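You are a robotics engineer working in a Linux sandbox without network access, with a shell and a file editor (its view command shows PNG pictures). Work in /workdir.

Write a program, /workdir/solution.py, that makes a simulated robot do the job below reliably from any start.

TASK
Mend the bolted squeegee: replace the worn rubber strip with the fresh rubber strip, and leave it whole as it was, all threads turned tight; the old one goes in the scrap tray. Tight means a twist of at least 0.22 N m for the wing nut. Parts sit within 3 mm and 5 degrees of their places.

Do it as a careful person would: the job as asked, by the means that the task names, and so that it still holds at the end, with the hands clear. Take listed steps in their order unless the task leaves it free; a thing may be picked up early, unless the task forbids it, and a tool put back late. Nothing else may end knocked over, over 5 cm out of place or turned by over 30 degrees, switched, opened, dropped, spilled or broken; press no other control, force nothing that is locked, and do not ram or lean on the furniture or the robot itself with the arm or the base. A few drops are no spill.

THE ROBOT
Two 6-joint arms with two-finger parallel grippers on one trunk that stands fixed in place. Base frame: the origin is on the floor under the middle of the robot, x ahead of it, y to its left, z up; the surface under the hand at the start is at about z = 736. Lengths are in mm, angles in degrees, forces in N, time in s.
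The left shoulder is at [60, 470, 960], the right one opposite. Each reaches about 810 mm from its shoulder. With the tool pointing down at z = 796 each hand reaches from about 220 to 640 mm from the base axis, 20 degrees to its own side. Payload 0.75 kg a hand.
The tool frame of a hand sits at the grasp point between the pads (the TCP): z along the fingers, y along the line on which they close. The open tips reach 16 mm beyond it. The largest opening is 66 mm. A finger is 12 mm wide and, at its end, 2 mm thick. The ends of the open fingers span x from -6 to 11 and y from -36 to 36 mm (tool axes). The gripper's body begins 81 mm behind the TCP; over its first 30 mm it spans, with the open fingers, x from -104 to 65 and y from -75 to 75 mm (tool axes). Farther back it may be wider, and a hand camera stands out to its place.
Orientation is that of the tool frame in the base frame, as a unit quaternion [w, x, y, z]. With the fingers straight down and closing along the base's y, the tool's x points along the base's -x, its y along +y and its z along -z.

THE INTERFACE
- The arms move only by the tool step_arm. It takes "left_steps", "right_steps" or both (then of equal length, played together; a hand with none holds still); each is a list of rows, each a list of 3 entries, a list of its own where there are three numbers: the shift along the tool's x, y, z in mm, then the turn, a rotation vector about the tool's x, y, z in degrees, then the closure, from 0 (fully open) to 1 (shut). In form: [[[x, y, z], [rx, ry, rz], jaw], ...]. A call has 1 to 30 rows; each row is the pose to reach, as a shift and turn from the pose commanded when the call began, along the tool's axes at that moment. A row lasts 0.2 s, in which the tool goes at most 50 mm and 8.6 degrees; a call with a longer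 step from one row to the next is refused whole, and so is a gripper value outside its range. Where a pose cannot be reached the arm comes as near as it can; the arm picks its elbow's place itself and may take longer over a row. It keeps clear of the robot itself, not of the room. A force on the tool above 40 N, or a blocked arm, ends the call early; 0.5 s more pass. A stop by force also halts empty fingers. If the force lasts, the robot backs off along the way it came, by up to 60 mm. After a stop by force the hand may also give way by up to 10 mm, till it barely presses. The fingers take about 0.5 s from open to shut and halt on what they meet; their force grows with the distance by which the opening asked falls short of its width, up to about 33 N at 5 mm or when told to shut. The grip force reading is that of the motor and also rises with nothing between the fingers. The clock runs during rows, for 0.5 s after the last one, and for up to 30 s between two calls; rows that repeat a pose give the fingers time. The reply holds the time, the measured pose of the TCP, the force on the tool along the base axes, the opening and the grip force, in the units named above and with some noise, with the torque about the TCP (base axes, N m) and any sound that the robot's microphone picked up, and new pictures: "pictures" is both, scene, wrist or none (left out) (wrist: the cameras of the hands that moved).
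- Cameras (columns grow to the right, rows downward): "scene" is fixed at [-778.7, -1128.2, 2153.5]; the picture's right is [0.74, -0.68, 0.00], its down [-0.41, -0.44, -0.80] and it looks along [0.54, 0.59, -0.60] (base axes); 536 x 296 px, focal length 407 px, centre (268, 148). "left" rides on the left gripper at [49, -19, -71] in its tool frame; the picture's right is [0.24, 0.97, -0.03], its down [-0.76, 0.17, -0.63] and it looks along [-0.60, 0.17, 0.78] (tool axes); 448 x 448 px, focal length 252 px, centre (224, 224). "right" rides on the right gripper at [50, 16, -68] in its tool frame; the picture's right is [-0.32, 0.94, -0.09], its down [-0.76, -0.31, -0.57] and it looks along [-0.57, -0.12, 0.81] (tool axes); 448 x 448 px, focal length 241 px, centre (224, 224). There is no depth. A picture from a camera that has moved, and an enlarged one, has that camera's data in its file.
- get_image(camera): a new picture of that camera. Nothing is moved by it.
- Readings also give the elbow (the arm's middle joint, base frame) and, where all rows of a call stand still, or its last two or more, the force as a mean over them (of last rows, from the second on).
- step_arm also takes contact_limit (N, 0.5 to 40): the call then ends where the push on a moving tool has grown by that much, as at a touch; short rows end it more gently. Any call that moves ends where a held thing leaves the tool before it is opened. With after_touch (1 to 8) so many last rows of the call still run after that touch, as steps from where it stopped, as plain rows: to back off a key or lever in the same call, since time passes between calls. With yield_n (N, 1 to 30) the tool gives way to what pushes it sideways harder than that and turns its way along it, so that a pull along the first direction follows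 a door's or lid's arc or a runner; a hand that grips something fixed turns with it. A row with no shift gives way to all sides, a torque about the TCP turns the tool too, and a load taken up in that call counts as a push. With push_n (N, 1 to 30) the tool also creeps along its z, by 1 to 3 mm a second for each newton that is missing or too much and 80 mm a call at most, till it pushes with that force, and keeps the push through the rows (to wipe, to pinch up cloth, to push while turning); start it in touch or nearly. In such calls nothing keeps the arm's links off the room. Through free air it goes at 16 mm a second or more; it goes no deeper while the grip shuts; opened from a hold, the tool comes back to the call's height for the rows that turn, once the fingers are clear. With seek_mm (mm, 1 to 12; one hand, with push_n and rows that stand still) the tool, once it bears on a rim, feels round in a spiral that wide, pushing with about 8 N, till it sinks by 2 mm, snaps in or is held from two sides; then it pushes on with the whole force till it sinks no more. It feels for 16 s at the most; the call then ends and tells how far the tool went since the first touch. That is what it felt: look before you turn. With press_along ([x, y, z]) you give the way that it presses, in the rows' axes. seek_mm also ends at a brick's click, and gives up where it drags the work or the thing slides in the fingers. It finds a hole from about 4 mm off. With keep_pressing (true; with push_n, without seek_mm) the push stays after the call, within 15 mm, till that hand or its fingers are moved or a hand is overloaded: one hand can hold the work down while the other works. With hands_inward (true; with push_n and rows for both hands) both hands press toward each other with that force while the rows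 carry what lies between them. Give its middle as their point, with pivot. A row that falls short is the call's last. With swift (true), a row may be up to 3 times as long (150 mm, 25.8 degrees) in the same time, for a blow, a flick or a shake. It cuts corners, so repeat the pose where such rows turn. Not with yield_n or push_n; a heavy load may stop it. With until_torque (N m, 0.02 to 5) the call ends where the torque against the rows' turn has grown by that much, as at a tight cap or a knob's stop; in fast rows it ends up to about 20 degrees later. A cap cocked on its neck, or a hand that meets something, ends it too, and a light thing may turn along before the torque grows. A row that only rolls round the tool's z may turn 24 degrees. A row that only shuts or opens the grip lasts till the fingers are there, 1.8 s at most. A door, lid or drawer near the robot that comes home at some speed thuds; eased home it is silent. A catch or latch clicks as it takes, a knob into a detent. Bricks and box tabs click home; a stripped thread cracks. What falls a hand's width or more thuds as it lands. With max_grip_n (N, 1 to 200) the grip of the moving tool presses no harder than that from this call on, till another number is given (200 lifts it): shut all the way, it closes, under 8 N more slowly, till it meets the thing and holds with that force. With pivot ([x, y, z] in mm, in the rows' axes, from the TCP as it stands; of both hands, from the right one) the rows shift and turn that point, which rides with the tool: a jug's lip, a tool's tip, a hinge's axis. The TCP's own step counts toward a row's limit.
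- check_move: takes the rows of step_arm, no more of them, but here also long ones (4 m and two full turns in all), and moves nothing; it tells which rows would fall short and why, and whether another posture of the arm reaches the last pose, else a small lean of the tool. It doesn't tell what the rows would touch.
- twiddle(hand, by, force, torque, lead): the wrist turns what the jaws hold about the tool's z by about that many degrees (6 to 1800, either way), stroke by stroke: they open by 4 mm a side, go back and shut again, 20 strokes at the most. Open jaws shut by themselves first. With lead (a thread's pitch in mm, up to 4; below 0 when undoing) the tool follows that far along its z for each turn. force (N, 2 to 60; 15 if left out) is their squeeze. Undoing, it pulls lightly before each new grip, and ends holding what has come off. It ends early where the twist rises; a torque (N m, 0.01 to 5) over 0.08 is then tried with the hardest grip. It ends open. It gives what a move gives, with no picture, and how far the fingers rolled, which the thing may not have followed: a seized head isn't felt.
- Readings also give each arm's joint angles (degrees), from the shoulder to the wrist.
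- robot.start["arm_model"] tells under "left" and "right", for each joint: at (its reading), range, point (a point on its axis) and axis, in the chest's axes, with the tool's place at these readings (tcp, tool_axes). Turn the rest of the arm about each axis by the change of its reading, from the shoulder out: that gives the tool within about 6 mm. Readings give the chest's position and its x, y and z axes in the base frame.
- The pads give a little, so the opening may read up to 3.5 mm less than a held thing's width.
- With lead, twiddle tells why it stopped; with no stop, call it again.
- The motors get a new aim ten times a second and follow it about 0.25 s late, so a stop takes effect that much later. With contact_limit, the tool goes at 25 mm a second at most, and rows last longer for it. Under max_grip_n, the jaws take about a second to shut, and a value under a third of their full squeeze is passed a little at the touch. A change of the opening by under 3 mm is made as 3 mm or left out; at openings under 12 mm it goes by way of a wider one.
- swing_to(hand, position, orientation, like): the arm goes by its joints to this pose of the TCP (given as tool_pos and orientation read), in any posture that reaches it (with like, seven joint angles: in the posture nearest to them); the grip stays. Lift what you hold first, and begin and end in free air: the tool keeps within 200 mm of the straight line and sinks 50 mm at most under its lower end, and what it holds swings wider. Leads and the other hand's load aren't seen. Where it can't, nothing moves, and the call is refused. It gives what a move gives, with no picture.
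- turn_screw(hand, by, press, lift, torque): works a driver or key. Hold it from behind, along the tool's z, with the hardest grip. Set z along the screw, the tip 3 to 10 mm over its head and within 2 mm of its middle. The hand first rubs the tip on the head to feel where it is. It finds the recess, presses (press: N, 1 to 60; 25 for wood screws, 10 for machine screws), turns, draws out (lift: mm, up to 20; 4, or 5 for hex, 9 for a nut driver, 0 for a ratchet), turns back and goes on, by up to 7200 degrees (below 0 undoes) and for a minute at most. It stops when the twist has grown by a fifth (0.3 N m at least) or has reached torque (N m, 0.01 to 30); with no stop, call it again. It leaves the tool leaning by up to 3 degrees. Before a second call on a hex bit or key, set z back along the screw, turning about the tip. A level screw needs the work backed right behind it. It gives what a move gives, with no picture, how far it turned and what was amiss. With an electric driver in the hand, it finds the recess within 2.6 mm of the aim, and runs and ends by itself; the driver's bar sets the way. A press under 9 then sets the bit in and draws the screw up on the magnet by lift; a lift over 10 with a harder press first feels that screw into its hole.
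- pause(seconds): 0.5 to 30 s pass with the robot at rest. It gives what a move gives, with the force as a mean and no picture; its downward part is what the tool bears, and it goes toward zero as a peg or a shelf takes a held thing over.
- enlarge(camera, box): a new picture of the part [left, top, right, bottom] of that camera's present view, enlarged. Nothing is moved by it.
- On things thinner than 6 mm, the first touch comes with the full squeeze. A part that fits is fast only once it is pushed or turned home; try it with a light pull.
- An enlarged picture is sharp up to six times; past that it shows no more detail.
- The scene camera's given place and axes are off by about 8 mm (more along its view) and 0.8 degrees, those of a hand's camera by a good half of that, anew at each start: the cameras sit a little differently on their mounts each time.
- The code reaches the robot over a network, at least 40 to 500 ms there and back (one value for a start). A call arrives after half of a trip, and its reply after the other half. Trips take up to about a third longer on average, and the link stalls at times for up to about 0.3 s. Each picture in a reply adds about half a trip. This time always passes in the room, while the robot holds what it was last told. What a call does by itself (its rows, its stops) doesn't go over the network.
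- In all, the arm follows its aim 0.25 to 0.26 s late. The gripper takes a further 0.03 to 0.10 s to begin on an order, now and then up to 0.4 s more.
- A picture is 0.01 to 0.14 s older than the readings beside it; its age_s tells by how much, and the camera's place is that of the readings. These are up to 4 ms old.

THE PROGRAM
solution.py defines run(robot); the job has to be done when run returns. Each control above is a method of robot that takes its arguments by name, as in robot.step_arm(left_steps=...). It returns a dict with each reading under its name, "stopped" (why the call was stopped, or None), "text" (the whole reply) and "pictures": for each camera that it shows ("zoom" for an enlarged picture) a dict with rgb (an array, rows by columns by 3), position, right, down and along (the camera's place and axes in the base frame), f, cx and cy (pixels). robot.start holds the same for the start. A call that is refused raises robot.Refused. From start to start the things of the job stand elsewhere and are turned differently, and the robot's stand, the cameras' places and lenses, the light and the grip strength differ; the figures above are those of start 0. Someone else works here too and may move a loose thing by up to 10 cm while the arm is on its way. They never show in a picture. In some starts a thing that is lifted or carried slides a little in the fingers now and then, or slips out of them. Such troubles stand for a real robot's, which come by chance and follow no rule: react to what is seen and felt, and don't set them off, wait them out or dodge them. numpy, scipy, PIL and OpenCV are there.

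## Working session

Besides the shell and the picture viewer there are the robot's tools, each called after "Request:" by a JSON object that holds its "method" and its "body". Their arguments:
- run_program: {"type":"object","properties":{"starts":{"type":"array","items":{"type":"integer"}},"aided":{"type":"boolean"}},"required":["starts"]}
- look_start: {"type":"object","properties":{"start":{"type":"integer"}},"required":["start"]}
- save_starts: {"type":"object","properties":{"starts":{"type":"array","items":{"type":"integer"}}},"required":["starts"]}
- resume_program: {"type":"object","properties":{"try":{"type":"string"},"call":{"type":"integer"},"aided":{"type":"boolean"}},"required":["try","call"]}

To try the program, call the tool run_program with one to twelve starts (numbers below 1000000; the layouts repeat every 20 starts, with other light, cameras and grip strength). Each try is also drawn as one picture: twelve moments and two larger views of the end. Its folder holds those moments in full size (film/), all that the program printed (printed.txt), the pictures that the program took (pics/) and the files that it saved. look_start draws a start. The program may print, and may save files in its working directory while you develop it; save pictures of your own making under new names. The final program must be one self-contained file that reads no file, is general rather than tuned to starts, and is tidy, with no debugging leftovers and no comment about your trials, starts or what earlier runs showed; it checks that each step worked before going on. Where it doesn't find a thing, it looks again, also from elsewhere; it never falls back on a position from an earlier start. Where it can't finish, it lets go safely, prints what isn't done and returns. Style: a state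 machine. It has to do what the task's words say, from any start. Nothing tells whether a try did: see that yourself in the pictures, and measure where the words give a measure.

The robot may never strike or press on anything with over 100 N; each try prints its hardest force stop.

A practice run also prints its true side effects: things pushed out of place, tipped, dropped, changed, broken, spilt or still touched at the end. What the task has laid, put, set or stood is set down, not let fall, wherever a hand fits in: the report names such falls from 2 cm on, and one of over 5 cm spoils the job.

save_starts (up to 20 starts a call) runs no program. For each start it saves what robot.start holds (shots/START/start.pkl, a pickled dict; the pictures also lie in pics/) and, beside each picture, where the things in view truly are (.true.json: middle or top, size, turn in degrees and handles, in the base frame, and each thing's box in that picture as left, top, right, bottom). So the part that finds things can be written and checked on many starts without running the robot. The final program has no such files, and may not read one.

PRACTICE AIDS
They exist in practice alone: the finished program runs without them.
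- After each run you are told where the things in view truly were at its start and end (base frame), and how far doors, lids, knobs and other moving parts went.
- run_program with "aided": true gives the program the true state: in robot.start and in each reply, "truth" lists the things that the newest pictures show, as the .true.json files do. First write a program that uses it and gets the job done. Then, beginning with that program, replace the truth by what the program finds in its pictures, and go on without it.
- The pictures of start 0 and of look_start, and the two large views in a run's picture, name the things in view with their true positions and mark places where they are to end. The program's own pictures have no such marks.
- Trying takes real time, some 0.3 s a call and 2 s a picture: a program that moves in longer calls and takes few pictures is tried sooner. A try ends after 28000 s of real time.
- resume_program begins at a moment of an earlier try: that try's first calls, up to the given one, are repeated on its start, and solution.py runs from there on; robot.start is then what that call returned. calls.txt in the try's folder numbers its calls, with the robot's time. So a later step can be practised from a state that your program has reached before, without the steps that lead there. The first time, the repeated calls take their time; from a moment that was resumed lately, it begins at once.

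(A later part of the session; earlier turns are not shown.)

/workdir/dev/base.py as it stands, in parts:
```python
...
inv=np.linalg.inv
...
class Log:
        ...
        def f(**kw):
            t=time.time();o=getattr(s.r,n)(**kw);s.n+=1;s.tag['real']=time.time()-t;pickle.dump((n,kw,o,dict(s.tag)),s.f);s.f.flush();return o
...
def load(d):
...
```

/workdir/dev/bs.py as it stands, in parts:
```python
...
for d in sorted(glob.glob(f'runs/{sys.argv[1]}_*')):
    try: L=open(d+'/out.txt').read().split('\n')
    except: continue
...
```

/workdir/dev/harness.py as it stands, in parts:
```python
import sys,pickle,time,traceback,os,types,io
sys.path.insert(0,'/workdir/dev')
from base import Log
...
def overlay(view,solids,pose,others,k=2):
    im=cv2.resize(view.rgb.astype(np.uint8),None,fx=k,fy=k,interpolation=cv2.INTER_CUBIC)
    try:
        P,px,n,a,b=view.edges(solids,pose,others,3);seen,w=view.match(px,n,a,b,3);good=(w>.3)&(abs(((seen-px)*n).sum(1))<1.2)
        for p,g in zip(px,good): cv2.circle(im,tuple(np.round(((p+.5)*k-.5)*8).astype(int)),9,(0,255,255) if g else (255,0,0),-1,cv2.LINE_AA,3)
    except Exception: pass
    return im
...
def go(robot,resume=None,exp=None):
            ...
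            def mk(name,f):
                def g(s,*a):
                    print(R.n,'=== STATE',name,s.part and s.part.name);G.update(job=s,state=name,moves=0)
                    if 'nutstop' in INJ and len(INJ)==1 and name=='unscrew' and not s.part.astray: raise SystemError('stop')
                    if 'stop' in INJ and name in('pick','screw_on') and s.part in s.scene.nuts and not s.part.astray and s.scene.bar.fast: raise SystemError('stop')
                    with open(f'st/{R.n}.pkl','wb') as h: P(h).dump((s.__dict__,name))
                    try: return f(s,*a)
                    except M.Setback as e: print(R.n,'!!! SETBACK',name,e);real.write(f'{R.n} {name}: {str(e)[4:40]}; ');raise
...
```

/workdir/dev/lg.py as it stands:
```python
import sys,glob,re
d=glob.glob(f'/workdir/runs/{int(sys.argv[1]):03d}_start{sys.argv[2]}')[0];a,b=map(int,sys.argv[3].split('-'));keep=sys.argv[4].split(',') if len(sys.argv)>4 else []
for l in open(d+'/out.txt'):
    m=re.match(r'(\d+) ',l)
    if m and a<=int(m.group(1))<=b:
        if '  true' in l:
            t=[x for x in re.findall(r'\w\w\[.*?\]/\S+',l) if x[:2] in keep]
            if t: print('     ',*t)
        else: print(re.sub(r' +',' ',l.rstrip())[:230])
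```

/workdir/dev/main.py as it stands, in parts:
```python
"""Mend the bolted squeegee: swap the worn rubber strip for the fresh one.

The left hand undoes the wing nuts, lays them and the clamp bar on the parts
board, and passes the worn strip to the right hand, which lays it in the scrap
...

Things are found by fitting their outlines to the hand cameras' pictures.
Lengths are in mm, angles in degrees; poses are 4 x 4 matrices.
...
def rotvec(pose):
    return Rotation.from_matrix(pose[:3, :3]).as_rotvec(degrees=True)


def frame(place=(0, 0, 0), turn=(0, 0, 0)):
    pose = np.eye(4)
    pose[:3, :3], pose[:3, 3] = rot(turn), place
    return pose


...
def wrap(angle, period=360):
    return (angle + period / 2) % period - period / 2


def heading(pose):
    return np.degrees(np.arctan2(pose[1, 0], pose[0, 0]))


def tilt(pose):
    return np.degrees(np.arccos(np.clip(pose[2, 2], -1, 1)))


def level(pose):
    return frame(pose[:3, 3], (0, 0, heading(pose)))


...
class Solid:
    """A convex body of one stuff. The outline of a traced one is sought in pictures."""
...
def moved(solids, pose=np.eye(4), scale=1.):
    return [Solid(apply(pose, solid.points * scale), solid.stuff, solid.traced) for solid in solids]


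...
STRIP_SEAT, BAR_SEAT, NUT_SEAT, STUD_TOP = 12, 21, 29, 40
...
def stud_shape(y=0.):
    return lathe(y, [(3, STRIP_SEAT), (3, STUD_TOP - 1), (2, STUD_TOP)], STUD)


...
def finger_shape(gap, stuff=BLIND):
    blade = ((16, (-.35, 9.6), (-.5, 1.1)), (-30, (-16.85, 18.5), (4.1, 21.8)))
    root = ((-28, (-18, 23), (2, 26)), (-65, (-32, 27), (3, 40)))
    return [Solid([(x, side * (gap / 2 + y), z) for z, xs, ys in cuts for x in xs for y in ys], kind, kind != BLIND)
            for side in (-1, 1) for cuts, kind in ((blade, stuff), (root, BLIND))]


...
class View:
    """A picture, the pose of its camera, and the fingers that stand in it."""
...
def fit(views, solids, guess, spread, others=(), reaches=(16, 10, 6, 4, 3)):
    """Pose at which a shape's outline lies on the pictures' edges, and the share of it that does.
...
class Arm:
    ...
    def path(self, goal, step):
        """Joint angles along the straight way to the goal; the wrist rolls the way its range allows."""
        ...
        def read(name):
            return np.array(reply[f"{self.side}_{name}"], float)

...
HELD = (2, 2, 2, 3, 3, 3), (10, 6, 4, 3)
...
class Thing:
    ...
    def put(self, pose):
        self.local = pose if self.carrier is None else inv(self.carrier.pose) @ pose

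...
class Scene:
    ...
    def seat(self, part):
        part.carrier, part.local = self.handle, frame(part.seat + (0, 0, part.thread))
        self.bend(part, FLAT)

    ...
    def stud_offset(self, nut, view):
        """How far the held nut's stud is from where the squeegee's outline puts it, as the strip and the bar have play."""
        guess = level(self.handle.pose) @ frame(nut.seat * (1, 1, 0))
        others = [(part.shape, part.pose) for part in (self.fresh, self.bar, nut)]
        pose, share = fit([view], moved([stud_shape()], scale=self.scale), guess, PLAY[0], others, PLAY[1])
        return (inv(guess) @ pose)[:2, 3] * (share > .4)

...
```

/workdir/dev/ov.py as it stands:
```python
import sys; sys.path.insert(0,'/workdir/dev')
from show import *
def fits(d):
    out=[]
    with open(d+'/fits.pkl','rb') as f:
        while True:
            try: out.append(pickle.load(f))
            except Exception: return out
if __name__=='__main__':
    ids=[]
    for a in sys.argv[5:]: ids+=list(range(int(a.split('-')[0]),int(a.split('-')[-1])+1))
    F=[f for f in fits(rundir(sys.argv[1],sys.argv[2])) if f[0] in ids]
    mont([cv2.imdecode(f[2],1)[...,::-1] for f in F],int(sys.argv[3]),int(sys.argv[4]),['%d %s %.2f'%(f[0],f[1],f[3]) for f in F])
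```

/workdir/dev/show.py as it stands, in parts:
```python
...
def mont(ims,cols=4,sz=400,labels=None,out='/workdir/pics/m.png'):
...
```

View /workdir/runs/058_start111/film.png

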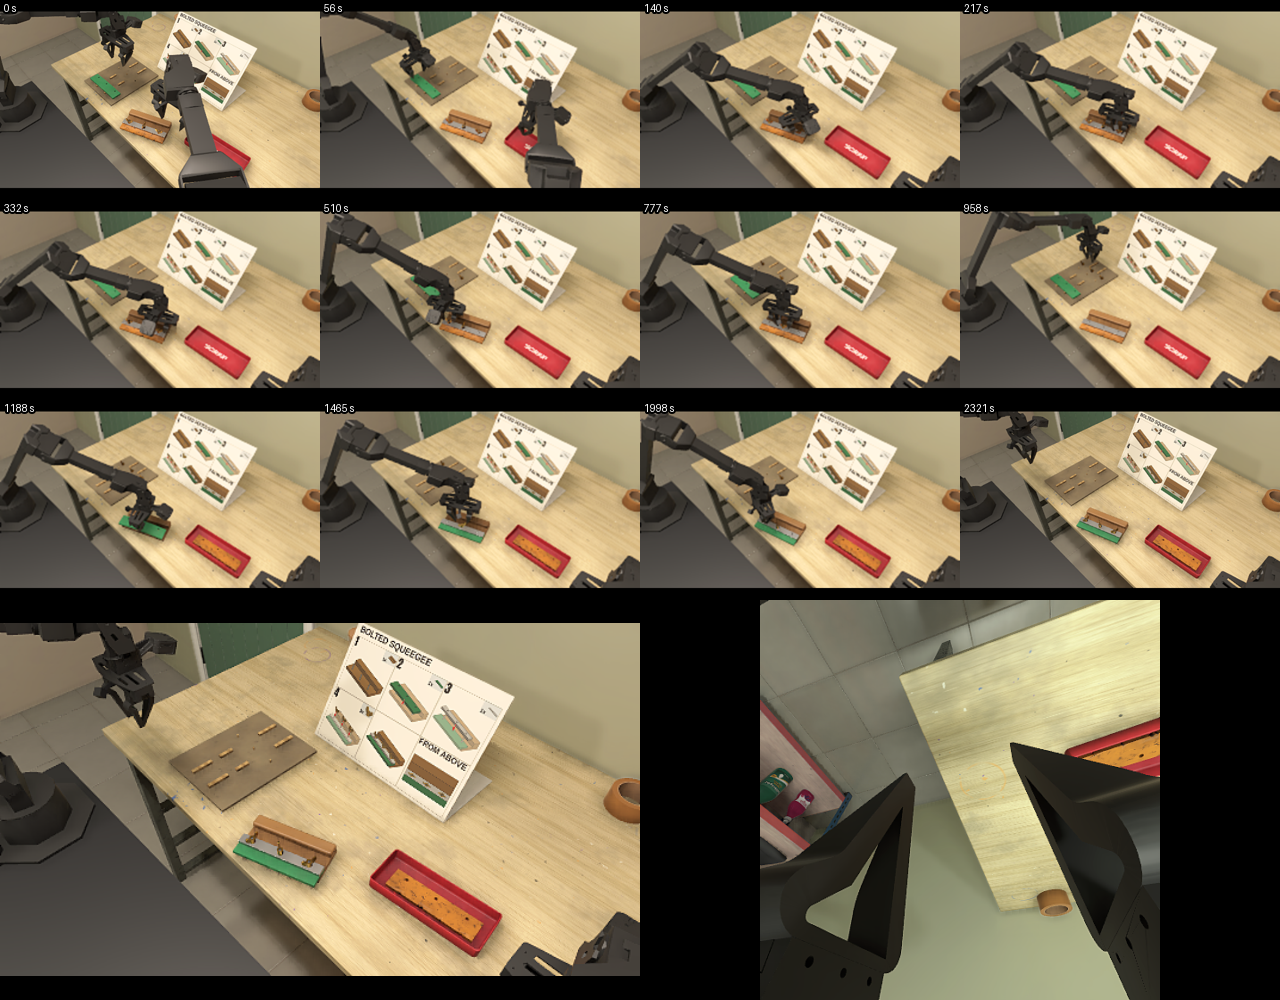

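```bash
cd /workdir; cat > dev/ni.py <<'E'
import sys,glob,re,pickle,cv2
import numpy as np
sys.path.insert(0,'/workdir/dev')
from ov import fits,mont
from base import load
import main as M
from main import *
from harness import overlay
np.set_printoptions(precision=1,suppress=True,linewidth=200)
ims=[];lab=[]
for d in sorted(glob.glob(f'/workdir/runs/{sys.argv[1]}_*')):
    L=open(d+'/out.txt').read().split('\n')
    st=[(int(l.split()[0]),l) for l in L if '=== STATE' in l]+[(9999,'')]*2
    F=fits(d);G=load(d)
    for (n,l),(m,_),(m2,_) in zip(st,st[1:],st[2:]):
        if 'fit_on' in l and 'nut' in l:
            u=pickle.Unpickler(open(d+f'/st/{n}.pkl','rb'));u.persistent_load=lambda i:None;D,name=u.load();sc,arm,nut=D['scene'],D['left'],D['part']
            Z=[k for k in range(n,m) if G[k][0]=='enlarge' and G[k][1]['box'][2]-G[k][1]['box'][0]==128]
            if not Z: continue
            z=Z[0]
            def at(k):
                a=[f for f in F if f[0]<=k and f[1]=='wing nut'][-1];b=[f for f in F if f[0]<=k and f[1]=='squeegee'][-1];return a,b
            a,b=at(z);arm.pose=b[5]@inv(arm.camera);nut.put(a[4]);sc.handle.put(b[4])
            v=M.View(G[z][2]['pictures']['zoom'],b[5],[(finger_shape(arm.gap),arm.pose)]);off=sc.stud_offset(nut,v)
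            top=STUD_TOP*sc.scale
            def rel(k):
                a,b=at(k);return (inv(level(b[4]))@a[4])[:3,3]-(off[0],nut.seat[1]+off[1],top),tilt(a[4]),a[3]
            dip=[int(x.split()[0]) for x in L if ' dip ' in x and n<int(x.split()[0])<m][0]
            k=min(f[0] for f in F if f[0]>dip)
            bad=[x.split('SETBACK')[1][:40] for x in L if 'SETBACK' in x and n<int(x.split()[0])<=min(m2,m+8)]
            r,t,s=rel(k)
            dl=[x for x in L if x.startswith(f'{dip} dip')][0].split('dip')[1]
            print(d[-3:],n,'sc %.2f'%sc.scale,'off',off,'miss',nut.misses,'on',r,'tilt %.1f s %.2f'%(t,s),'yaw %d'%wrap(heading(inv(level(b[4]))@arm.pose)),dl[:17],*bad)
            if bad:
                im=overlay(v,moved([stud_shape()],scale=sc.scale),level(b[4])@frame((off[0],nut.seat[1]+off[1],0)),[(p.shape,p.pose) for p in (sc.fresh,sc.bar,nut)],1)
                v2=M.View(dict(G[z][2]['pictures']['zoom'],rgb=im),b[5],v.fingers)
                ims.append(overlay(v2,nut.shape,nut.pose,[],1));lab.append(f'{d[-3:]} {n}')
mont(ims,4,400,lab)
E
python3 dev/ni.py 058
```

```text
111 804 sc 0.95 off [-0.2 -0.3] miss 0 on [ 0.2  1.3 -4.5] tilt 0.0 s 0.80 yaw -144  [ 0.3  0.   0.6 
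111 997 sc 0.95 off [-0.   0.2] miss 0 on [-0.3  0.1 -1.5] tilt 0.9 s 0.80 yaw 147  [-0.1 -0.1  1.3 
111 1186 sc 0.95 off [0.5 0.3] miss 0 on [-0.2  0.2 -4.1] tilt 1.1 s 0.83 yaw 145  [ 0.7 -0.3  2.5 
122 746 sc 1.02 off [ 0.2 -0.3] miss 0 on [ 0.7  0.3 -5.4] tilt 1.7 s 0.85 yaw -179  [-0.5 -0.2  2.  
122 944 sc 1.02 off [0.3 0.1] miss 0 on [ 0.2  0.  -4.6] tilt 1.2 s 0.83 yaw 179  [ 0.6 -0.1  0.9 
122 1145 sc 1.02 off [ 0.2 -0. ] miss 0 on [ 0.5  0.3 -4.7] tilt 1.1 s 0.82 yaw 179  [ 0.9 -0.6  0.7 
129 715 sc 0.99 off [ 0.3 -0.7] miss 0 on [0.9 1.9 0.1] tilt 0.8 s 0.75 yaw -179  [ 0.2 -1.1 -0.    fit_on the wing nut does not go onto th
129 761 sc 0.99 off [ 0.4 -0.3] miss 1 on [-0.2  0.9 -3.9] tilt 0.9 s 0.84 yaw -145  [ 1.  -0.7  3.3 
129 954 sc 0.99 off [ 0.5 -0.4] miss 0 on [ 0.8  1.5 -5.9] tilt 0.4 s 0.82 yaw -144  [ 0.2 -1.3  3.4 
129 1125 sc 0.99 off [ 0.5 -0.4] miss 0 on [-0.2 -0.4 -3.8] tilt 0.7 s 0.86 yaw -144  [ 0.3  0.3  2.3 
130 725 sc 1.03 off [-0.6 -0.4] miss 0 on [-0.1  0.1 -4. ] tilt 0.4 s 0.82 yaw -171  [-0.3 -0.2  0.4 
130 928 sc 1.03 off [-0. -0.] miss 0 on [-1.  -0.7 -1. ] tilt 0.2 s 0.77 yaw -171  [ 0.7  0.1  1.6   fit_on the wing nut does not go onto th
130 957 sc 1.03 off [-0.  0.] miss 1 on [-0.2  0.7 -2.5] tilt 0.9 s 0.85 yaw -145  [ 0.4 -0.   2.4 
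130 1144 sc 1.03 off [-0.4 -0.1] miss 0 on [-0.1 -0.4 -3.2] tilt 0.3 s 0.82 yaw -144  [ 0.7 -1.6  3.2 
131 778 sc 0.95 off [-0.2 -0.2] miss 0 on [ 0.3  0.5 -5.3] tilt 0.5 s 0.84 yaw -179  [ 0.7 -0.5  0.9 
131 985 sc 0.95 off [-0.3  0.4] miss 0 on [-0.7  0.6 -1.8] tilt 0.2 s 0.73 yaw -145  [ 0.6 -0.3  1.6 
131 1162 sc 0.95 off [-0.2  0.3] miss 0 on [ 0.6  0.4 -5.2] tilt 0.3 s 0.87 yaw -144  [-0.3 -0.3  1.5 
132 688 sc 1.04 off [ 0.1 -0.5] miss 0 on [-0.1 -0.6 -4.8] tilt 0.9 s 0.83 yaw -179  [ 1.3 -1.   4.8 
132 899 sc 1.04 off [-0.  -0.1] miss 0 on [ 0.6 -0.2 -5.3] tilt 0.8 s 0.81 yaw 173  [ 0.3 -0.2  2.6 
132 1069 sc 1.04 off [-0.4 -0.3] miss 0 on [ 0.3  0.5 -5. ] tilt 1.2 s 0.78 yaw 158  [-0.2 -0.5  3.  
133 652 sc 1.04 off [-0.1  0.4] miss 0 on [-0.3  0.5 -5. ] tilt 1.4 s 0.82 yaw -179  [ 0.9 -0.8  3.  
133 834 sc 1.04 off [-0.5 -0.5] miss 0 on [ 0.1  0.2 -5.8] tilt 0.8 s 0.78 yaw -144  [ 1.1 -0.9  3.2 
133 994 sc 1.04 off [ 0.1 -0.5] miss 0 on [ 0.2  0.2 -5.4] tilt 0.5 s 0.85 yaw -145  [ 0.6  0.4  4.1 
135 711 sc 0.95 off [ 0.4 -0.4] miss 0 on [-0.4 -0.5 -0.7] tilt 0.4 s 0.81 yaw -144  [ 0.4  0.4  0.8   fit_on the wing nut does not go onto th
135 745 sc 0.95 off [ 0.  -0.6] miss 1 on [-2.   1.3 -0.5] tilt 3.9 s 0.68 yaw 151  [ 1.3 -0.1  1.1   fit_on the wing nut does not go onto th
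135 782 sc 0.95 off [ 0.2 -0.8] miss 2 on [ 0.2 -0.1 -4.6] tilt 1.1 s 0.81 yaw 179  [ 0.7 -0.8  3.8 
135 958 sc 0.95 off [ 0.3 -0.1] miss 0 on [-1.1 -0.2 -2.3] tilt 3.1 s 0.76 yaw -179  [ 1.  -0.2  1.6   screw_on the wing nut is not where it w
135 1098 sc 0.95 off [ 0.3 -0.2] miss 0 on [-1.3  0.8 -1.2] tilt 4.5 s 0.75 yaw 179  [ 0.8 -0.6  2.2   fit_on the wing nut does not go onto th
135 1133 sc 0.95 off [ 0.4 -0.2] miss 1 on [ 0.4  1.  -5.7] tilt 0.5 s 0.79 yaw -144  [ 0.6 -0.5  2.1 
135 1323 sc 0.95 off [ 0.3 -0.3] miss 0 on [ 0.5  0.7 -5.5] tilt 0.6 s 0.82 yaw -145  [-0.2 -0.3  2.5 
136 732 sc 1.07 off [-0.1 -0.6] miss 0 on [-0.3  1.5 -4.6] tilt 0.7 s 0.81 yaw -144  [ 0.7 -0.3  1.6 
136 907 sc 1.07 off [ 0.2 -1.4] miss 0 on [-0.5 -0.7 -3.4] tilt 0.5 s 0.86 yaw -145  [ 0.  -1.   2.9 
136 1095 sc 1.07 off [ 0.2 -0.3] miss 0 on [ 0.2 -0.5 -5.2] tilt 0.8 s 0.85 yaw -145  [-0.2 -0.2  0.7 
138 757 sc 1.01 off [ 0.2 -0.6] miss 0 on [-0.   0.4 -4.6] tilt 0.8 s 0.83 yaw -171  [ 0.3 -0.2  2.3 
138 954 sc 1.01 off [-0.1 -0.1] miss 0 on [ 0.1  0.2 -4.1] tilt 0.9 s 0.90 yaw -162  [ 0.9 -0.7  3.1 
138 1142 sc 1.01 off [ 0. -0.] miss 0 on [ 0.5  0.6 -4.5] tilt 0.4 s 0.80 yaw -176  [ 0.6 -1.   3.3 
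139 816 sc 1.07 off [0.3 0.1] miss 0 on [-0.4  0.5 -5.1] tilt 1.6 s 0.83 yaw -144  [ 0.5  0.1  1.1 
139 971 sc 1.07 off [1.3 0.1] miss 0 on [-1.5  0.4 -7.2] tilt 0.8 s 0.85 yaw -22  [ 1.5 -0.9  3.3 
139 1118 sc 1.07 off [ 0.1 -0.4] miss 0 on [ 0.2  0.3 -6. ] tilt 1.2 s 0.79 yaw -145  [ 0.6 -0.5  3.6 
145 623 sc 0.98 off [-0.3 -0.3] miss 0 on [ 0.3  0.5 -4.9] tilt 2.1 s 0.81 yaw 179  [ 0.6 -0.9  3.7 
145 785 sc 0.98 off [0.1 0.1] miss 0 on [-0.1 -0.8 -5.6] tilt 0.7 s 0.81 yaw -179  [ 0.8 -0.5  3.6 
145 975 sc 0.98 off [ 0.4 -0.9] miss 0 on [ 0.6  1.1 -6.9] tilt 0.7 s 0.80 yaw -144  [ 0.3 -0.8  1.7 
```

View /workdir/pics/m.png

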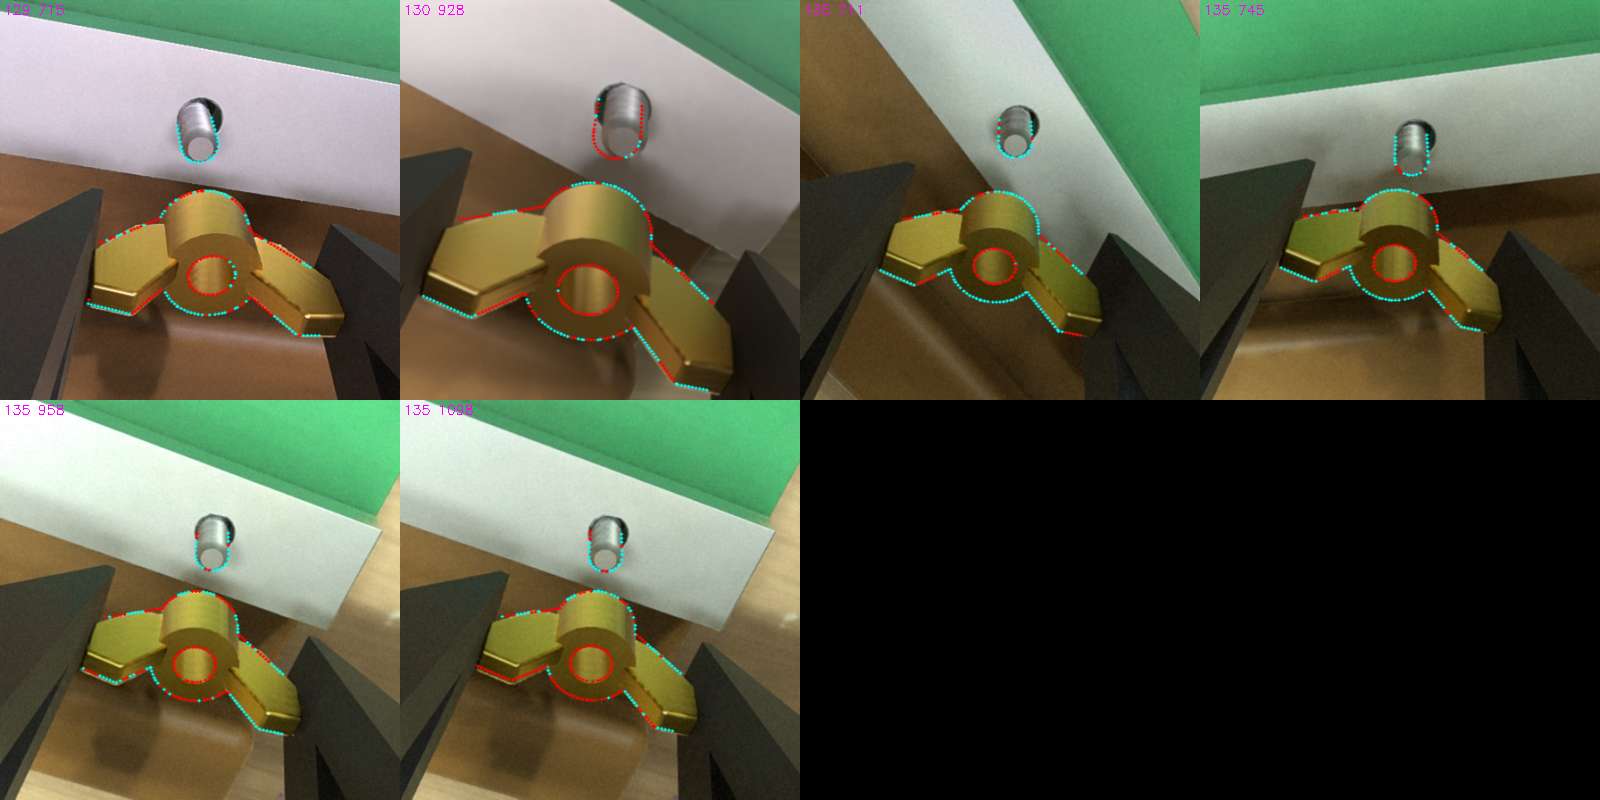

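```bash
cd /workdir; python3 dev/lg.py 58 132 735-752 wi | cut -c1-200; echo;  python3 dev/lg.py 58 133 757-785 wi | cut -c1-130; echo; python3 dev/lg.py 58 139 672-700 fr,bo | cut -c1-150
```

```text
735 press 4.0 [386.1 157.7 790. ]
737 roll 186 q5 -136 [386.9 158.5 789.3] 34.0
738 press 0 [387. 158.6 789.4]
739 l grip 48 47.4
740 roll -179 q5 43 [386.8 158.7 789.4] 47.4
      wi[580, 564, 756]/-92/0 wi[392, 165, 780]/-90/0 wi[570, 396, 756]/-93/0
741 SEE squeegee 0.89 [385.9 158.5 728.5] h -1.1 d [-1.3 0.4 0.1 -0.1 -0.5 -0.5]
741 SEE wing nut 0.83 [385.8 158.9 764.9] h -0.1 d [ 0.2 0.3 -0.2 -0. 0.1 -4.8] loc [ 0.2 0.3 36.4]
742 l grip 0 34.0
744 !!! SETBACK screw_on stopped in row 2 (left hand): the force on the tool passed its limit at 40 N (the readings are from after the stop); the commanded pose is now the measured one
744 === STATE recover wing nut
746 r grip 58 57.4
747 r move [ 300. -423.1 979.2] err [ 0. -0.1 0.5 0.1 -0.1 0. ] q5 10
749 l grip 58 58.1
750 l move [389.3 157. 829.2] err [-0.3 0. -1.4 0.2 0.3 0. ] q5 43
750 === STATE screw_on wing nut
751 l move [385.8 158.9 819.8] err [ 1.1 -0.9 1.4 0. -0. 0.1] q5 78
      wi[580, 564, 756]/-92/0 wi[394, 165, 780]/-91/0 wi[570, 396, 756]/-93/0
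752 SEE squeegee 0.93 [387.1 157.5 729.1] h -2.2 d [ 1. -1.3 0.7 -0.1 -0.3 -1.1]
752 SEE wing nut 0.79 [387.7 157.7 765.3] h -1.4 d [ 0.7 0.1 -0.3 -0. 0. -0.2] loc [ 0.7 0.1 36.2]

      wi[592, 502, 762]/-86/0 wi[388, 117, 781]/-64/0 wi[602, 336, 762]/-87/0
757 SEE squeegee 0.91 [390. 120.7 737.8] h 23.4 d [ 0.2 -0.2 -0. -0. -0.4 0.3]
757 SEE wing nut 0.87 [389.7 120.6 769.4] h 26.3 d [-0.1 -0.1 -0.3 -0. 0.1 0.4] loc [-0.1 -0.1 31.6]
758 l settle 1 [-0.1 0.1 -0.1 -0.1 0.6 -0.1]
759 roll -4 q5 73 [390.5 120.1 794.4] 47.2
760 l grip 0 34.2
761 press 4.0 [390.5 120.1 794.3]
763 roll 183 q5 -109 [390.8 122.8 791.8] 3.0
764 press 0 [390.8 122.9 791.9]
765 l grip 48 47.5
766 roll -179 q5 69 [389.4 121.4 791.8] 47.5
      wi[592, 502, 762]/-86/0 wi[409, 92, 780]/-144/0 wi[602, 336, 762]/-87/0
767 SEE squeegee 0.05 FAIL [391. 121.2 738.1] h 23.2 d [ 1.1 0.7 0.3 0. 0. -0.2]
767 SEE squeegee 0.86 [390. 119.7 737.7] h 41.4 d [ 0.1 -0.9 -0.1 -0. -0.4 -3.1]
767 SEE wing nut 0.03 FAIL [390. 119.6 769.3] h 102.9 d [ 0.2 -0.2 0. 0. 0. -1.3] loc [ 0. 0. 31.6]
768 SEE squeegee 0.89 [390.3 119.3 738. ] h 41.4 d [ 0.3 -0.4 0.3 -0.1 -0.1 0. ]
768 SEE wing nut 0.08 FAIL [390.9 119.9 770.2] h 66.4 d [ 0.8 0.5 0.6 -0. 0. 2.2] loc [ 0. 0. 31.6]
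768 !!! SETBACK screw_on the wing nut is not where it was
768 === STATE recover wing nut
770 r grip 58 56.6
771 r move [ 300. -423. 988.7] err [ 0.2 -0. -0.3 0. -0.1 -0.1] q5 13
773 l grip 58 58.6
774 l move [389.2 121.6 838.7] err [ 0.2 -0.8 0.2 -0. -0. -0.2] q5 70
775 l move [390.3 119.3 978.7] err [-0.4 -0.3 0.7 0.1 0. 0.1] q5 43
      wi[592, 502, 762]/-86/0 wi[412, 86, 780]/-143/0 wi[602, 336, 762]/-87/0
776 SEE squeegee 0.87 [414.9 93. 738.3] h 43.0 d [ 0.1 -1.1 -0.3 0.3 -0.7 3. ]
776 SEE squeegee 0.88 [415. 93. 738.3] h 43.0 d [ 0. 0. -0. 0.1 -0.1 0. ]
777 l move [414.6 92.8 844.9] err [ 0. 0.5 -0.4 -0. -0.1 0.2] q5 46
      wi[592, 502, 762]/-86/0 wi[412, 86, 780]/-143/0 wi[602, 336, 762]/-87/0
778 SEE squeegee 0.96 [413.9 90.9 738.1] h 42.9 d [-1.1 -2.1 -0.3 -0.1 -0.2 -0.1]
778 SEE wing nut 0.88 [414. 90.2 769.4] h 127.2 d [ 0.2 -0.7 -0.2 -0. -0. 1.5] loc [-0.3 -0.7 31.4]
778 === STATE slide_home wing nut
779 l move [421.1 174.8 838.7] err [-0.5 -0.1 -1.9 0. 0.2 -0.2] q5 -11
780 l move [421.1 174.8 801.4] err [-0.4 0. 0.2 -0. -0.1 0.1] q5 -13
      wi[592, 502, 762]/-86/0 wi[412, 86, 780]/-143/0 wi[602, 336, 762]/-87/0
781 SEE squeegee 0.77 [413.4 89.7 738.4] h 42.7 d [-0.7 -0.4 0.3 -0.2 -0.1 -0.2]
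782 l move [420.6 174.4 791.7] err [-0.5 -0.7 0.1 -0. -0.1 -0.1] q5 -13
783 l move [420.6 174.4 771.7] err [ 0.9 -1. 0.2 0. -0.3 -0.1] q5 -13
      wi[592, 502, 762]/-86/0 wi[412, 86, 780]/-143/0 wi[602, 336, 762]/-87/0
784 SEE squeegee 0.76 [413.1 89.7 738.3] h 42.9 d [-0.3 -0.1 -0.1 -0.3 -0.2 0.2]

672 l move [345.7 561.5 796. ] err [ 0.5 0. 1.6 0.2 -0.2 0. ] q5 66
673 l move [345.7 561.5 776. ] err [ 1.7 0.5 1.5 0.2 -0. -0.1] q5 66
      bo[397, 274, 762]/-117/0 fr[345, 548, 764]/-99/0
674 SEE fresh strip 0.94 [357.9 555.4 757.3] h -7.3 d [-0. 0. 0.5 -0.3 0.1 -0. ]
675 l settle 1 [ 0.5 -0.1 0.8 0. 0.4 0.1]
676 l grip 0 51.1
677 l move [345.3 561.6 800.7] err [-0.1 0.2 1. 0.1 -0.1 -0.2] q5 66
      bo[397, 274, 762]/-117/0 fr[344, 548, 784]/-98/1
678 SEE fresh strip 0.93 [357.5 555.3 781. ] h -7.0 d [-0.5 0.1 -0.2 -0.2 0.5 0.1] loc [ 4.6 -12.6 18.7]
      bo[397, 274, 762]/-117/0 fr[344, 548, 784]/-98/1
679 SEE fresh strip 0.93 [357.5 555.3 781. ] h -7.0 d [-0. 0. -0. 0. 0.1 -0. ] loc [ 4.6 -12.6 18.7]
679 === STATE fit_on fresh strip
680 l move [345.4 561.5 836.7] err [ 0.4 0.2 -0.6 -0.1 -0.1 -0. ] q5 66
681 l move [333.6 323.9 836.7] err [ 1.6 -1.3 0.5 -0.1 -0.3 -0.2] q5 94
682 l move [333.6 323.9 817.7] err [ 1.5 -1.1 1.2 -0.2 -0.1 -0.1] q5 95
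      bo[397, 274, 762]/-117/0 fr[324, 313, 799]/-117/4
683 SEE fresh strip 0.94 [341.4 315.8 797.2] h -25.8 d [-0.3 0.3 -0.7 1. 2.2 0.2] loc [ 4.5 -12.1 19.5]
      bo[397, 274, 762]/-117/0 fr[324, 313, 799]/-117/4
684 SEE squeegee 0.26 FAIL [375.1 297.5 737.4] h -26.0 d [-0.5 -0.9 -0.9 -0.1 0. 0.1]
684 SEE squeegee 0.48 FAIL [381.3 293.7 737.4] h -26.9 d [-2.4 -0.8 -0.9 -0.1 0. -0.8]
685 SEE squeegee 0.68 FAIL [375.3 297.5 736.9] h -25.9 d [-0.3 -0.9 -1.4 -0.1 0. 0.2]
685 SEE squeegee 0.68 [375.3 297.5 736.9] h -25.9 d [-0.3 -0.9 -1.4 -0.1 0. 0.2]
686 l move [365.3 307.2 808.5] err [ 0. 0.6 1.4 -0. -0.1 0.1] q5 95
      bo[397, 274, 762]/-117/0 fr[358, 294, 790]/-117/1
687 SEE fresh strip 0.92 [375.3 297. 788.2] h -26.1 d [ 0. 0.1 -0.2 0.2 0.8 -0.1] loc [ 4.4 -12.1 19.7]
687 SEE squeegee 0.61 FAIL [374.7 297.2 736.4] h -25.7 d [-0.6 -0.4 -0.5 -0. 0. 0.2]
687 SEE squeegee 0.61 [374.7 297.2 736.4] h -25.7 d [-0.6 -0.4 -0.5 -0. 0. 0.2]
692 l settle 5 [ 0.1 -0.4 -0.2 0.1 -0.3 -0.3]
      bo[398, 274, 762]/-117/0 fr[357, 294, 786]/-117/1
693 SEE fresh strip 0.82 [374.4 297.5 784.5] h -25.3 d [-0.2 -0.1 1.1 2. -0.9 0.1] loc [ 4.5 -12.1 18.6]
693 SEE squeegee 0.42 FAIL [375.3 296.8 736.7] h -25.4 d [ 0.6 -0.4 0.2 -0. -0. 0.4]
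693 SEE squeegee 0.42 FAIL [375.3 296.8 736.7] h -25.4 d [ 0.6 -0.4 0.2 -0. -0. 0.4]
697 l settle 4 [ 0. -0. 0.3 0. -0. -0.1]
698 dip [ 1.9 -0.9 4.7 -0.5 -1.1 -0.5]
699 l move [364.8 307.5 788.6] err [ 1.6 -0.2 1.9 -0. -0.3 -0. ] q5 91
      bo[396, 275, 762]/-117/0 fr[356, 295, 772]/-117/1
700 droop [6, 6]
700 SEE fresh strip 0.74 [378.5 308.1 768. ] h -25.9 d [ 0.2 -0.1 -0.8 -1.3 1.6 -0.2] loc [ -7.5 -12.3 19.4]
700 SEE squeegee 0.63 FAIL [374. 297.9 736.5] h -25.2 d [-0.7 0.7 0. -0.1 0. 0.5]
700 SEE squeegee 0.63 [374. 297.9 736.5] h -25.2 d [-0.7 0.7 0. -0.1 0. 0.5]
```

```bash
cd /workdir; cat > dev/fi.py <<'E'
import sys,glob,re,pickle,cv2
import numpy as np
sys.path.insert(0,'/workdir/dev')
from ov import fits,mont
from base import load
import main as M
from main import *
np.set_printoptions(precision=1,suppress=True,linewidth=200)
for d in sorted(glob.glob(f'/workdir/runs/{sys.argv[1]}_*')):
    L=open(d+'/out.txt').read().split('\n')
    st=[(int(l.split()[0]),l) for l in L if '=== STATE' in l]+[(9999,'')]*2
    F=fits(d);G=load(d)
    for (n,l),(m,_) in zip(st,st[1:]):
        if 'fit_on' in l and 'nut' not in l:
            dip=[int(x.split()[0]) for x in L if ' dip ' in x and n<int(x.split()[0])<m]
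            if not dip: continue
            nm=l.split('fit_on ')[1];A=[f for f in F if f[0]>dip[0] and f[1]==nm];f=A[0];last=[a for a in A if a[0]==f[0]][-1]
            B=[[([Solid(*x) for x in so],T) for so,T in b] for b in f[9]]
            v=M.View(G[f[0]][2]['pictures']['left'],f[5],B[2]);g=f[6][0]
            p,s=fit([v],B[0][0][0],g,HELD[0],B[1],HELD[1])
            print(d[-3:],nm[:5],'was %.2f'%last[3],(inv(g)@last[4])[:3,3],'plain %.2f'%s,(inv(g)@p)[:3,3],rotvec(inv(g)@p))
E
python3 dev/fi.py 058;python3 dev/fi.py 056
```

```text
111 fresh was 0.92 [ 0.   0.1 -0.1] plain 0.92 [ 0.   0.  -0.1] [ 0.8 -0.5 -0. ]
111 clamp was 0.89 [ 0.1 -0.1  0.1] plain 0.90 [ 0.1 -0.1  0.1] [ 0.1 -0.2  0.2]
111 clamp was 0.89 [-0.   0.4  0. ] plain 0.89 [-0.  -0.2  0. ] [0.1 0.1 0. ]
122 fresh was 0.96 [-0.  -0.2 -0.4] plain 0.96 [-0.  -0.2 -0.4] [0.5 0.4 0.1]
122 clamp was 0.96 [-0.   0.2  0.2] plain 0.96 [-0.   0.2  0.2] [ 0.1 -0.1  0. ]
129 fresh was 0.92 [ 0.  -0.3 -0.7] plain 0.92 [ 0.  -0.3 -0.7] [ 0.9 -0.4  0. ]
129 clamp was 0.89 [-0.1  0.   0.1] plain 0.89 [-0.   0.1  0.1] [-0.2 -0.1 -0.1]
130 fresh was 0.90 [ 0.   0.2 -0.2] plain 0.89 [ 0.   0.4 -0.2] [ 0.5 -0.7 -0.1]
130 clamp was 0.95 [-0.   0.   0.1] plain 0.94 [-0.1  0.1  0.1] [0.7 0.3 0.1]
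131 fresh was 0.88 [ 0.1 -0.3 -0.3] plain 0.89 [ 0.1 -0.3 -0.3] [ 0.5 -0.7 -0. ]
131 clamp was 0.86 [-0.   0.1  0.1] plain 0.88 [-0.   0.1  0.1] [-0.1 -0.2 -0. ]
132 fresh was 0.90 [-0.   0.2 -0.2] plain 0.92 [-0.   0.3 -0.2] [ 0.2 -0.3  0. ]
132 clamp was 0.91 [-0.  -0.4  0.1] plain 0.92 [-0.   0.3  0.1] [ 0.  -0.1  0. ]
133 fresh was 0.90 [-0.  -0.4  0.1] plain 0.91 [-0.  -0.2  0.1] [-0.8  0.6  0. ]
133 clamp was 0.94 [-0.1 -0.1  0.1] plain 0.95 [-0.1 -0.   0.1] [-0.8  0.4  0. ]
135 fresh was 0.89 [-0.  -0.4 -0.6] plain 0.90 [-0.  -0.1 -0.6] [-0.2 -0.7 -0. ]
135 clamp was 0.93 [ 0.1 -0.1 -0.1] plain 0.94 [ 0.1 -0.1 -0.1] [-0.1 -0.6 -0. ]
136 fresh was 0.81 [0.  0.1 0.1] plain 0.82 [0.  0.2 0.1] [ 0.2  0.7 -0.2]
136 clamp was 0.92 [-0.   0.1  0. ] plain 0.91 [-0.   0.2  0. ] [0.1 0.2 0. ]
138 fresh was 0.91 [ 0.  -0.6 -0.3] plain 0.90 [ 0.  -0.3 -0.3] [ 0.5 -0.1  0. ]
138 clamp was 0.95 [-0.   0.2 -0. ] plain 0.95 [-0.   0.2 -0. ] [-0.1  0.1  0. ]
139 fresh was 0.74 [ 0.3 12.  -1. ] plain 0.66 [ 0.1  0.  -0.2] [ 0.  -0.1 -0. ]
139 clamp was 0.94 [0.  0.1 0.1] plain 0.94 [0.  0.1 0.1] [-0.1 -0.1  0. ]
145 fresh was 0.93 [ 0.  -0.1 -0.3] plain 0.93 [ 0.  -0.  -0.3] [ 0.4 -0.1  0. ]
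145 clamp was 0.85 [-0. -0. -0.] plain 0.86 [-0.  0.  0.] [-0.  0. -0.]
103 fresh was 0.95 [ 0.  -0.2 -0.1] plain 0.95 [ 0.  -0.2 -0.1] [ 0.6 -0.6 -0. ]
103 clamp was 0.91 [-0.  -0.1 -0.1] plain 0.93 [ 0.  -0.  -0.1] [-0.  0.  0.]
111 fresh was 0.86 [ 0.1 -0.  -0.4] plain 0.88 [ 0.1  0.  -0.4] [ 0.8 -0.7  0. ]
111 clamp was 0.90 [ 0.  -0.   0.3] plain 0.91 [-0.  -0.   0.3] [-0.3 -0.3  0.2]
111 clamp was 0.90 [ 0.1 -0.2  0.3] plain 0.89 [ 0.1 -0.2  0.1] [ 0.2 -0.1 -0. ]
111 clamp was 0.88 [-0.   0.2  0.1] plain 0.88 [-0.   0.2  0. ] [ 0.   0.1 -0. ]
113 fresh was 0.79 [ 0.1 -5.8  0.4] plain 0.71 [-0.  -0.6  0.6] [-0.3  1.   0. ]
113 clamp was 0.91 [-0.1  0.1  0.1] plain 0.90 [-0.1  0.1  0.1] [0.1 0.4 0. ]
114 fresh was 0.92 [ 0.  -0.2 -0.1] plain 0.92 [ 0.  -0.3 -0.1] [-1.3 -0.1  0.1]
114 clamp was 0.91 [-0.   0.1  0.1] plain 0.92 [-0.   0.1  0.1] [0.1 0.1 0. ]
117 fresh was 0.87 [-0.1 -0.2  0.3] plain 0.88 [-0.1 -0.2  0.3] [-0.5  1.2  0. ]
117 clamp was 0.89 [ 0.   0.1 -0. ] plain 0.85 [ 0.   0.1 -0. ] [-0.  -0.2 -0. ]
120 fresh was 0.86 [ 0.   0.3 -0.6] plain 0.86 [ 0.   0.2 -0.6] [ 1.2 -1.  -0.1]
120 clamp was 0.95 [ 0.  0. -0.] plain 0.94 [ 0.   0.1 -0. ] [-0.  -0.1 -0. ]
121 fresh was 0.89 [0.1 0.2 0.5] plain 0.91 [0.1 0.3 0.5] [ 1.9 -0.3 -0.1]
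121 clamp was 0.90 [-0.1  0.3  0. ] plain 0.91 [-0.   0.3  0. ] [0.5 0.3 0.1]
122 fresh was 0.95 [ 0.  -0.1 -0.1] plain 0.94 [ 0.  -0.2 -0.1] [-0.5  0.4  0.1]
122 clamp was 0.96 [-0.   0.1  0.2] plain 0.96 [-0.   0.1  0.2] [ 0.   0.1 -0. ]
124 fresh was 0.90 [ 0.1 -0.2 -0.7] plain 0.90 [ 0.1 -0.1 -0.7] [ 1.3 -1.5 -0.1]
124 clamp was 0.90 [-0.1  0.4  0.4] plain 0.90 [-0.1  0.3  0.4] [ 0.1 -0.4  0. ]
126 fresh was 0.90 [ 0.1  0.3 -0.5] plain 0.92 [ 0.1  0.  -0.6] [ 0.6 -0.7  0. ]
126 clamp was 0.90 [-0.1 -0.  -0. ] plain 0.91 [-0. -0. -0.] [-0.   0.1  0. ]
127 fresh was 0.87 [-0. -0. -0.] plain 0.90 [-0. -0. -0.] [-0.5  0.2  0.1]
127 clamp was 0.95 [-0.   0.1  0.2] plain 0.94 [-0.  -0.   0.2] [-0. -0.  0.]
128 fresh was 0.86 [ 0.1  0.6 -0.5] plain 0.86 [ 0.1  0.7 -0.5] [ 1.1 -1.   0. ]
128 clamp was 0.91 [ 0.1 -0.  -0. ] plain 0.92 [0.  0.1 0. ] [-0.   0.2  0. ]
```

```bash
cd /workdir; cat > dev/t30.py <<'E'
import sys;sys.path.insert(0,'/workdir/dev')
from base import *
L=load(f'/workdir/runs/{sys.argv[1]}')
for k in range(int(sys.argv[2]),int(sys.argv[3])+1):
    n,kw,o,_=L[k]
    if 'left_finger_gap' in o: print(k,n,{a:b for a,b in kw.items() if 'steps' not in a and a not in('position','like','orientation')},kw.get('left_steps',[0])[-1],o['left_joint angles'][-1],o['left_finger_gap'],o['left_finger_force'],o['left_ft_force'],o['left_wrist_torque'],o['stopped'])
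E
python3 dev/t30.py 058_start133 750 765; python3 dev/t30.py 058_start132 738 745;  python3 dev/lg.py 58 133 786-830 wi | cut -c1-130 | grep -v move
```

```text
750 step_arm {} [[-0.586, -1.7078, -2.4057], [0.1214, -0.0329, 0.962], np.float64(0.28014983407441374)] 70.2 47.2 0.0 [0.3, 0.7, -1.2] [0.22, 0.28, 0.07] None
751 step_arm {'max_grip_n': 200} [[0.0, 0.0, 0.0], [0.0, 0.0, 0.0], 1.0] 69.6 34.2 32.4 [2.9, -2.5, 0.2] [0.44, 0.45, 0.06] None
752 step_arm {} [[3.3441, 10.1634, 16.4735], [-2.4615, 0.8874, -0.051], 1.0] 69.6 34.2 33.3 [6.8, -6.8, 9.1] [0.15, 0.29, -0.02] None
753 step_arm {'until_torque': 0.06} [[0.0, 0.0, 0.0], [0.0, 0.0, 179.3132], 1.0] -108.6 34.2 33.0 [4.4, -5.0, 7.9] [-0.21, -0.27, 0.04] None
754 step_arm {} [[2.4719, 8.3494, -15.7899], [-2.2162, 0.8418, -0.8087], 1.0] -109.3 34.2 33.6 [-2.6, 3.8, -0.9] [-0.23, -0.28, -0.09] None
755 step_arm {'max_grip_n': 200} [[0.0, 0.0, 0.0], [0.0, 0.0, 0.0], np.float64(0.28014983407441374)] -109.0 47.2 0.0 [-3.5, 3.1, -1.9] [-0.24, -0.28, -0.06] None
756 step_arm {} [[0.0, 0.0, 0.0], [-0.0, -0.0, -179.3205], np.float64(0.28014983407441374)] 69.7 47.2 0.0 [-5.7, 3.5, -0.5] [0.05, -0.12, -0.06] None
758 step_arm {} [[-0.1616, -0.272, 0.0124], [0.1302, 0.0035, 0.8504], np.float64(0.28014983407441374)] 69.8 47.2 0.1 [4.2, -4.2, -0.4] [0.22, 0.32, 0.09] None
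759 step_arm {} [[0.0, 0.0, 0.0], [0.0, 0.0, -3.5524], np.float64(0.28014983407441374)] 72.8 47.2 0.1 [1.6, -2.3, -1.8] [-0.02, -0.06, -0.06] None
760 step_arm {'max_grip_n': 200} [[0.0, 0.0, 0.0], [0.0, 0.0, 0.0], 1.0] 72.9 34.2 32.6 [-0.6, -0.3, 0.0] [0.04, -0.07, 0.02] None
761 step_arm {} [[2.1783, 9.2049, 16.3886], [-2.1513, 0.6676, 0.2302], 1.0] 72.9 34.2 33.1 [8.6, -9.4, 13.8] [0.31, 0.35, 0.04] None
762 step_arm {'until_torque': 0.06} [[0.0, 0.0, 0.0], [0.0, 0.0, 91.2676], 1.0] -16.8 34.2 33.5 [3.8, -4.3, 7.9] [-0.04, -0.13, 0.18] None
763 step_arm {'until_torque': 0.06} [[0.0, 0.0, 0.0], [0.0, 0.0, 91.2676], 1.0] -108.8 3.0 32.9 [0.6, -0.5, 4.8] [-0.18, -0.31, -0.01] None
764 step_arm {} [[3.9622, 6.3455, -14.1208], [-1.9905, 0.8622, -0.7382], 1.0] -109.2 3.0 33.2 [2.9, -3.4, -0.7] [0.13, 0.05, -0.06] None
765 step_arm {'max_grip_n': 200} [[0.0, 0.0, 0.0], [0.0, 0.0, 0.0], np.float64(0.28014983407441374)] -109.1 47.5 0.1 [2.3, -2.7, -1.2] [0.01, -0.08, 0.0] None
738 step_arm {} [[7.7422, 4.9972, -14.3437], [-1.4471, 1.7135, -0.8921], 1.0] -135.8 34.0 32.9 [-1.4, 1.2, 2.6] [0.3, 0.22, -0.12] None
739 step_arm {'max_grip_n': 200} [[0.0, 0.0, 0.0], [0.0, 0.0, 0.0], np.float64(0.2792589131952238)] -135.8 47.4 0.2 [-1.0, 0.7, 0.7] [0.25, 0.18, -0.03] None
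740 step_arm {} [[0.0, 0.0, 0.0], [-0.0, -0.0, -179.3746], np.float64(0.2792589131952238)] 43.1 47.4 0.0 [-2.1, 2.6, -1.4] [-0.03, -0.03, -0.02] None
742 step_arm {'max_grip_n': 200} [[0.0, 0.0, 0.0], [0.0, 0.0, 0.0], 1.0] 43.6 34.0 33.4 [-2.1, 1.7, 0.7] [0.14, 0.04, -0.03] None
743 step_arm {} [[7.5053, 6.304, 14.702], [-1.5999, 1.5712, 0.3579], 1.0] 43.4 32.2 32.5 [2.7, -3.0, -1.4] [0.08, 0.3, 0.08] stopped in row 2 (left hand): the force on the tool passed its limit at 40 N (the readings are from after the stop); the commanded pose is now the measured one
744 swing_to {'hand': 'left'} 0 43.4 32.2 32.7 [5.2, -5.4, -2.9] [0.22, 0.25, -0.04] None
745 swing_to {'hand': 'right'} 0 43.4 32.2 32.1 [5.6, -4.1, -2.0] [0.23, 0.23, -0.01] None
786 l settle 2 [ 0.4 -0.2 0. 0.2 -0.3 0.4]
787 l grip 0 33.0
789 l grip 45 45.0
      wi[592, 502, 762]/-86/0 wi[395, 113, 780]/-162/0 wi[602, 336, 762]/-87/0
791 SEE squeegee 0.73 [397.1 117.6 737.4] h 23.5 d [ 1.6 0.1 -0.9 -0.2 -0.2 0.5]
791 === STATE screw_on wing nut
      wi[592, 502, 762]/-86/0 wi[395, 113, 780]/-162/0 wi[602, 336, 762]/-87/0
796 SEE squeegee 0.96 [396.9 116.9 738.1] h 23.3 d [-0.2 -0.7 0.8 -0.1 0.1 -0.2]
796 SEE wing nut 0.89 [397.1 116.7 768.5] h 108.1 d [ 0.2 -0.2 -1. 0.1 0. 0.5] loc [ 0. -0.3 30.4]
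      wi[592, 502, 762]/-86/0 wi[395, 113, 780]/-162/0 wi[602, 336, 762]/-87/0
799 SEE squeegee 0.94 [396.9 117.4 738. ] h 23.2 d [-0.2 0.8 -0.1 -0.1 -0.1 -0.1]
799 SEE wing nut 0.84 [397.2 117. 768.1] h 108.4 d [ 0.4 -0.5 -0.4 -0.1 0. 0.3] loc [ 0.2 -0.6 30. ]
800 roll 130 q5 -25 [395.5 117.6 790. ] 47.8
801 l grip 0 34.2
802 press 4.0 [395.8 117.9 789.9]
804 roll 50 q5 -27 STOP [395.9 118.1 789.9] 34.2
805 press 0 [395.8 118.1 789.9]
806 l grip 48 47.2
807 roll -132 q5 105 [396.3 118. 789.9] 47.2
      wi[592, 502, 762]/-86/0 wi[394, 113, 780]/-164/0 wi[602, 336, 762]/-87/0
808 SEE squeegee 0.97 [395.7 117.5 738.2] h 23.3 d [-1.6 0.5 0.1 -0.2 -0.1 0.1]
808 SEE wing nut 0.85 [396.2 117.1 768.1] h 106.7 d [ 0.5 -0.5 -0.1 -0. 0. -1.8] loc [ 0.3 -0.6 29.9]
808 === STATE tighten wing nut
      wi[592, 502, 762]/-86/0 wi[394, 113, 780]/-164/0 wi[602, 336, 762]/-87/0
810 SEE squeegee 0.94 [396.3 116.8 737.9] h 23.3 d [ 0.1 -0.1 -0.2 -0.1 0. 0. ]
810 SEE wing nut 0.91 [396.5 117. 767.6] h 107.0 d [ 0.2 0.1 -0.2 0. 0. 0.3] loc [ 0.2 0. 29.7]
      wi[592, 502, 762]/-86/0 wi[394, 113, 780]/-164/0 wi[602, 336, 762]/-87/0
813 SEE squeegee 0.93 [395.4 117.4 738.1] h 23.2 d [-1.1 0.5 0.2 -0.2 -0.1 -0.1]
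813 SEE wing nut 0.85 [396. 117. 767.7] h 106.6 d [ 0.6 -0.4 -0. -0.1 0. -0.3] loc [ 0.4 -0.7 29.6]
814 roll 75 q5 30 [395.9 118.4 790.1] 47.2
815 l settle 1 [0.3 0.3 0.1 0.1 0.3 0.2]
816 l grip 0 13.4
817 press 9.0 [397.1 116.3 791.2]
819 roll 45 q5 0 STOP [396.6 115.8 791.1] 13.4
820 press 0 [396.5 115.8 791.1]
821 l grip 48 47.5
      wi[592, 502, 762]/-86/0 wi[393, 114, 780]/167/0 wi[602, 336, 762]/-87/0
823 SEE squeegee 0.94 [395.6 117.9 738.5] h 22.6 d [-0.4 1. 0.4 -0.2 -0.3 -0.6]
823 SEE wing nut 0.81 [395.8 117.8 768.3] h 77.1 d [ 0.4 -0.2 0.2 -0. -0. -8.9] loc [ 0.2 -0.4 29.8]
823 === STATE pick wing nut
      wi[592, 502, 762]/-86/0 wi[393, 114, 780]/167/0 wi[602, 336, 762]/-87/0
827 SEE wing nut 0.92 [589.7 510. 746.9] h -175.8 d [ 0.2 0.2 -0.5 0. -0. 0.1]
      wi[592, 502, 762]/-86/0 wi[393, 114, 780]/167/0 wi[602, 336, 762]/-87/0
830 SEE wing nut 0.91 [589.6 509.5 747.1] h -175.7 d [-0. -0.4 0.3 0. 0.1 0. ]
```

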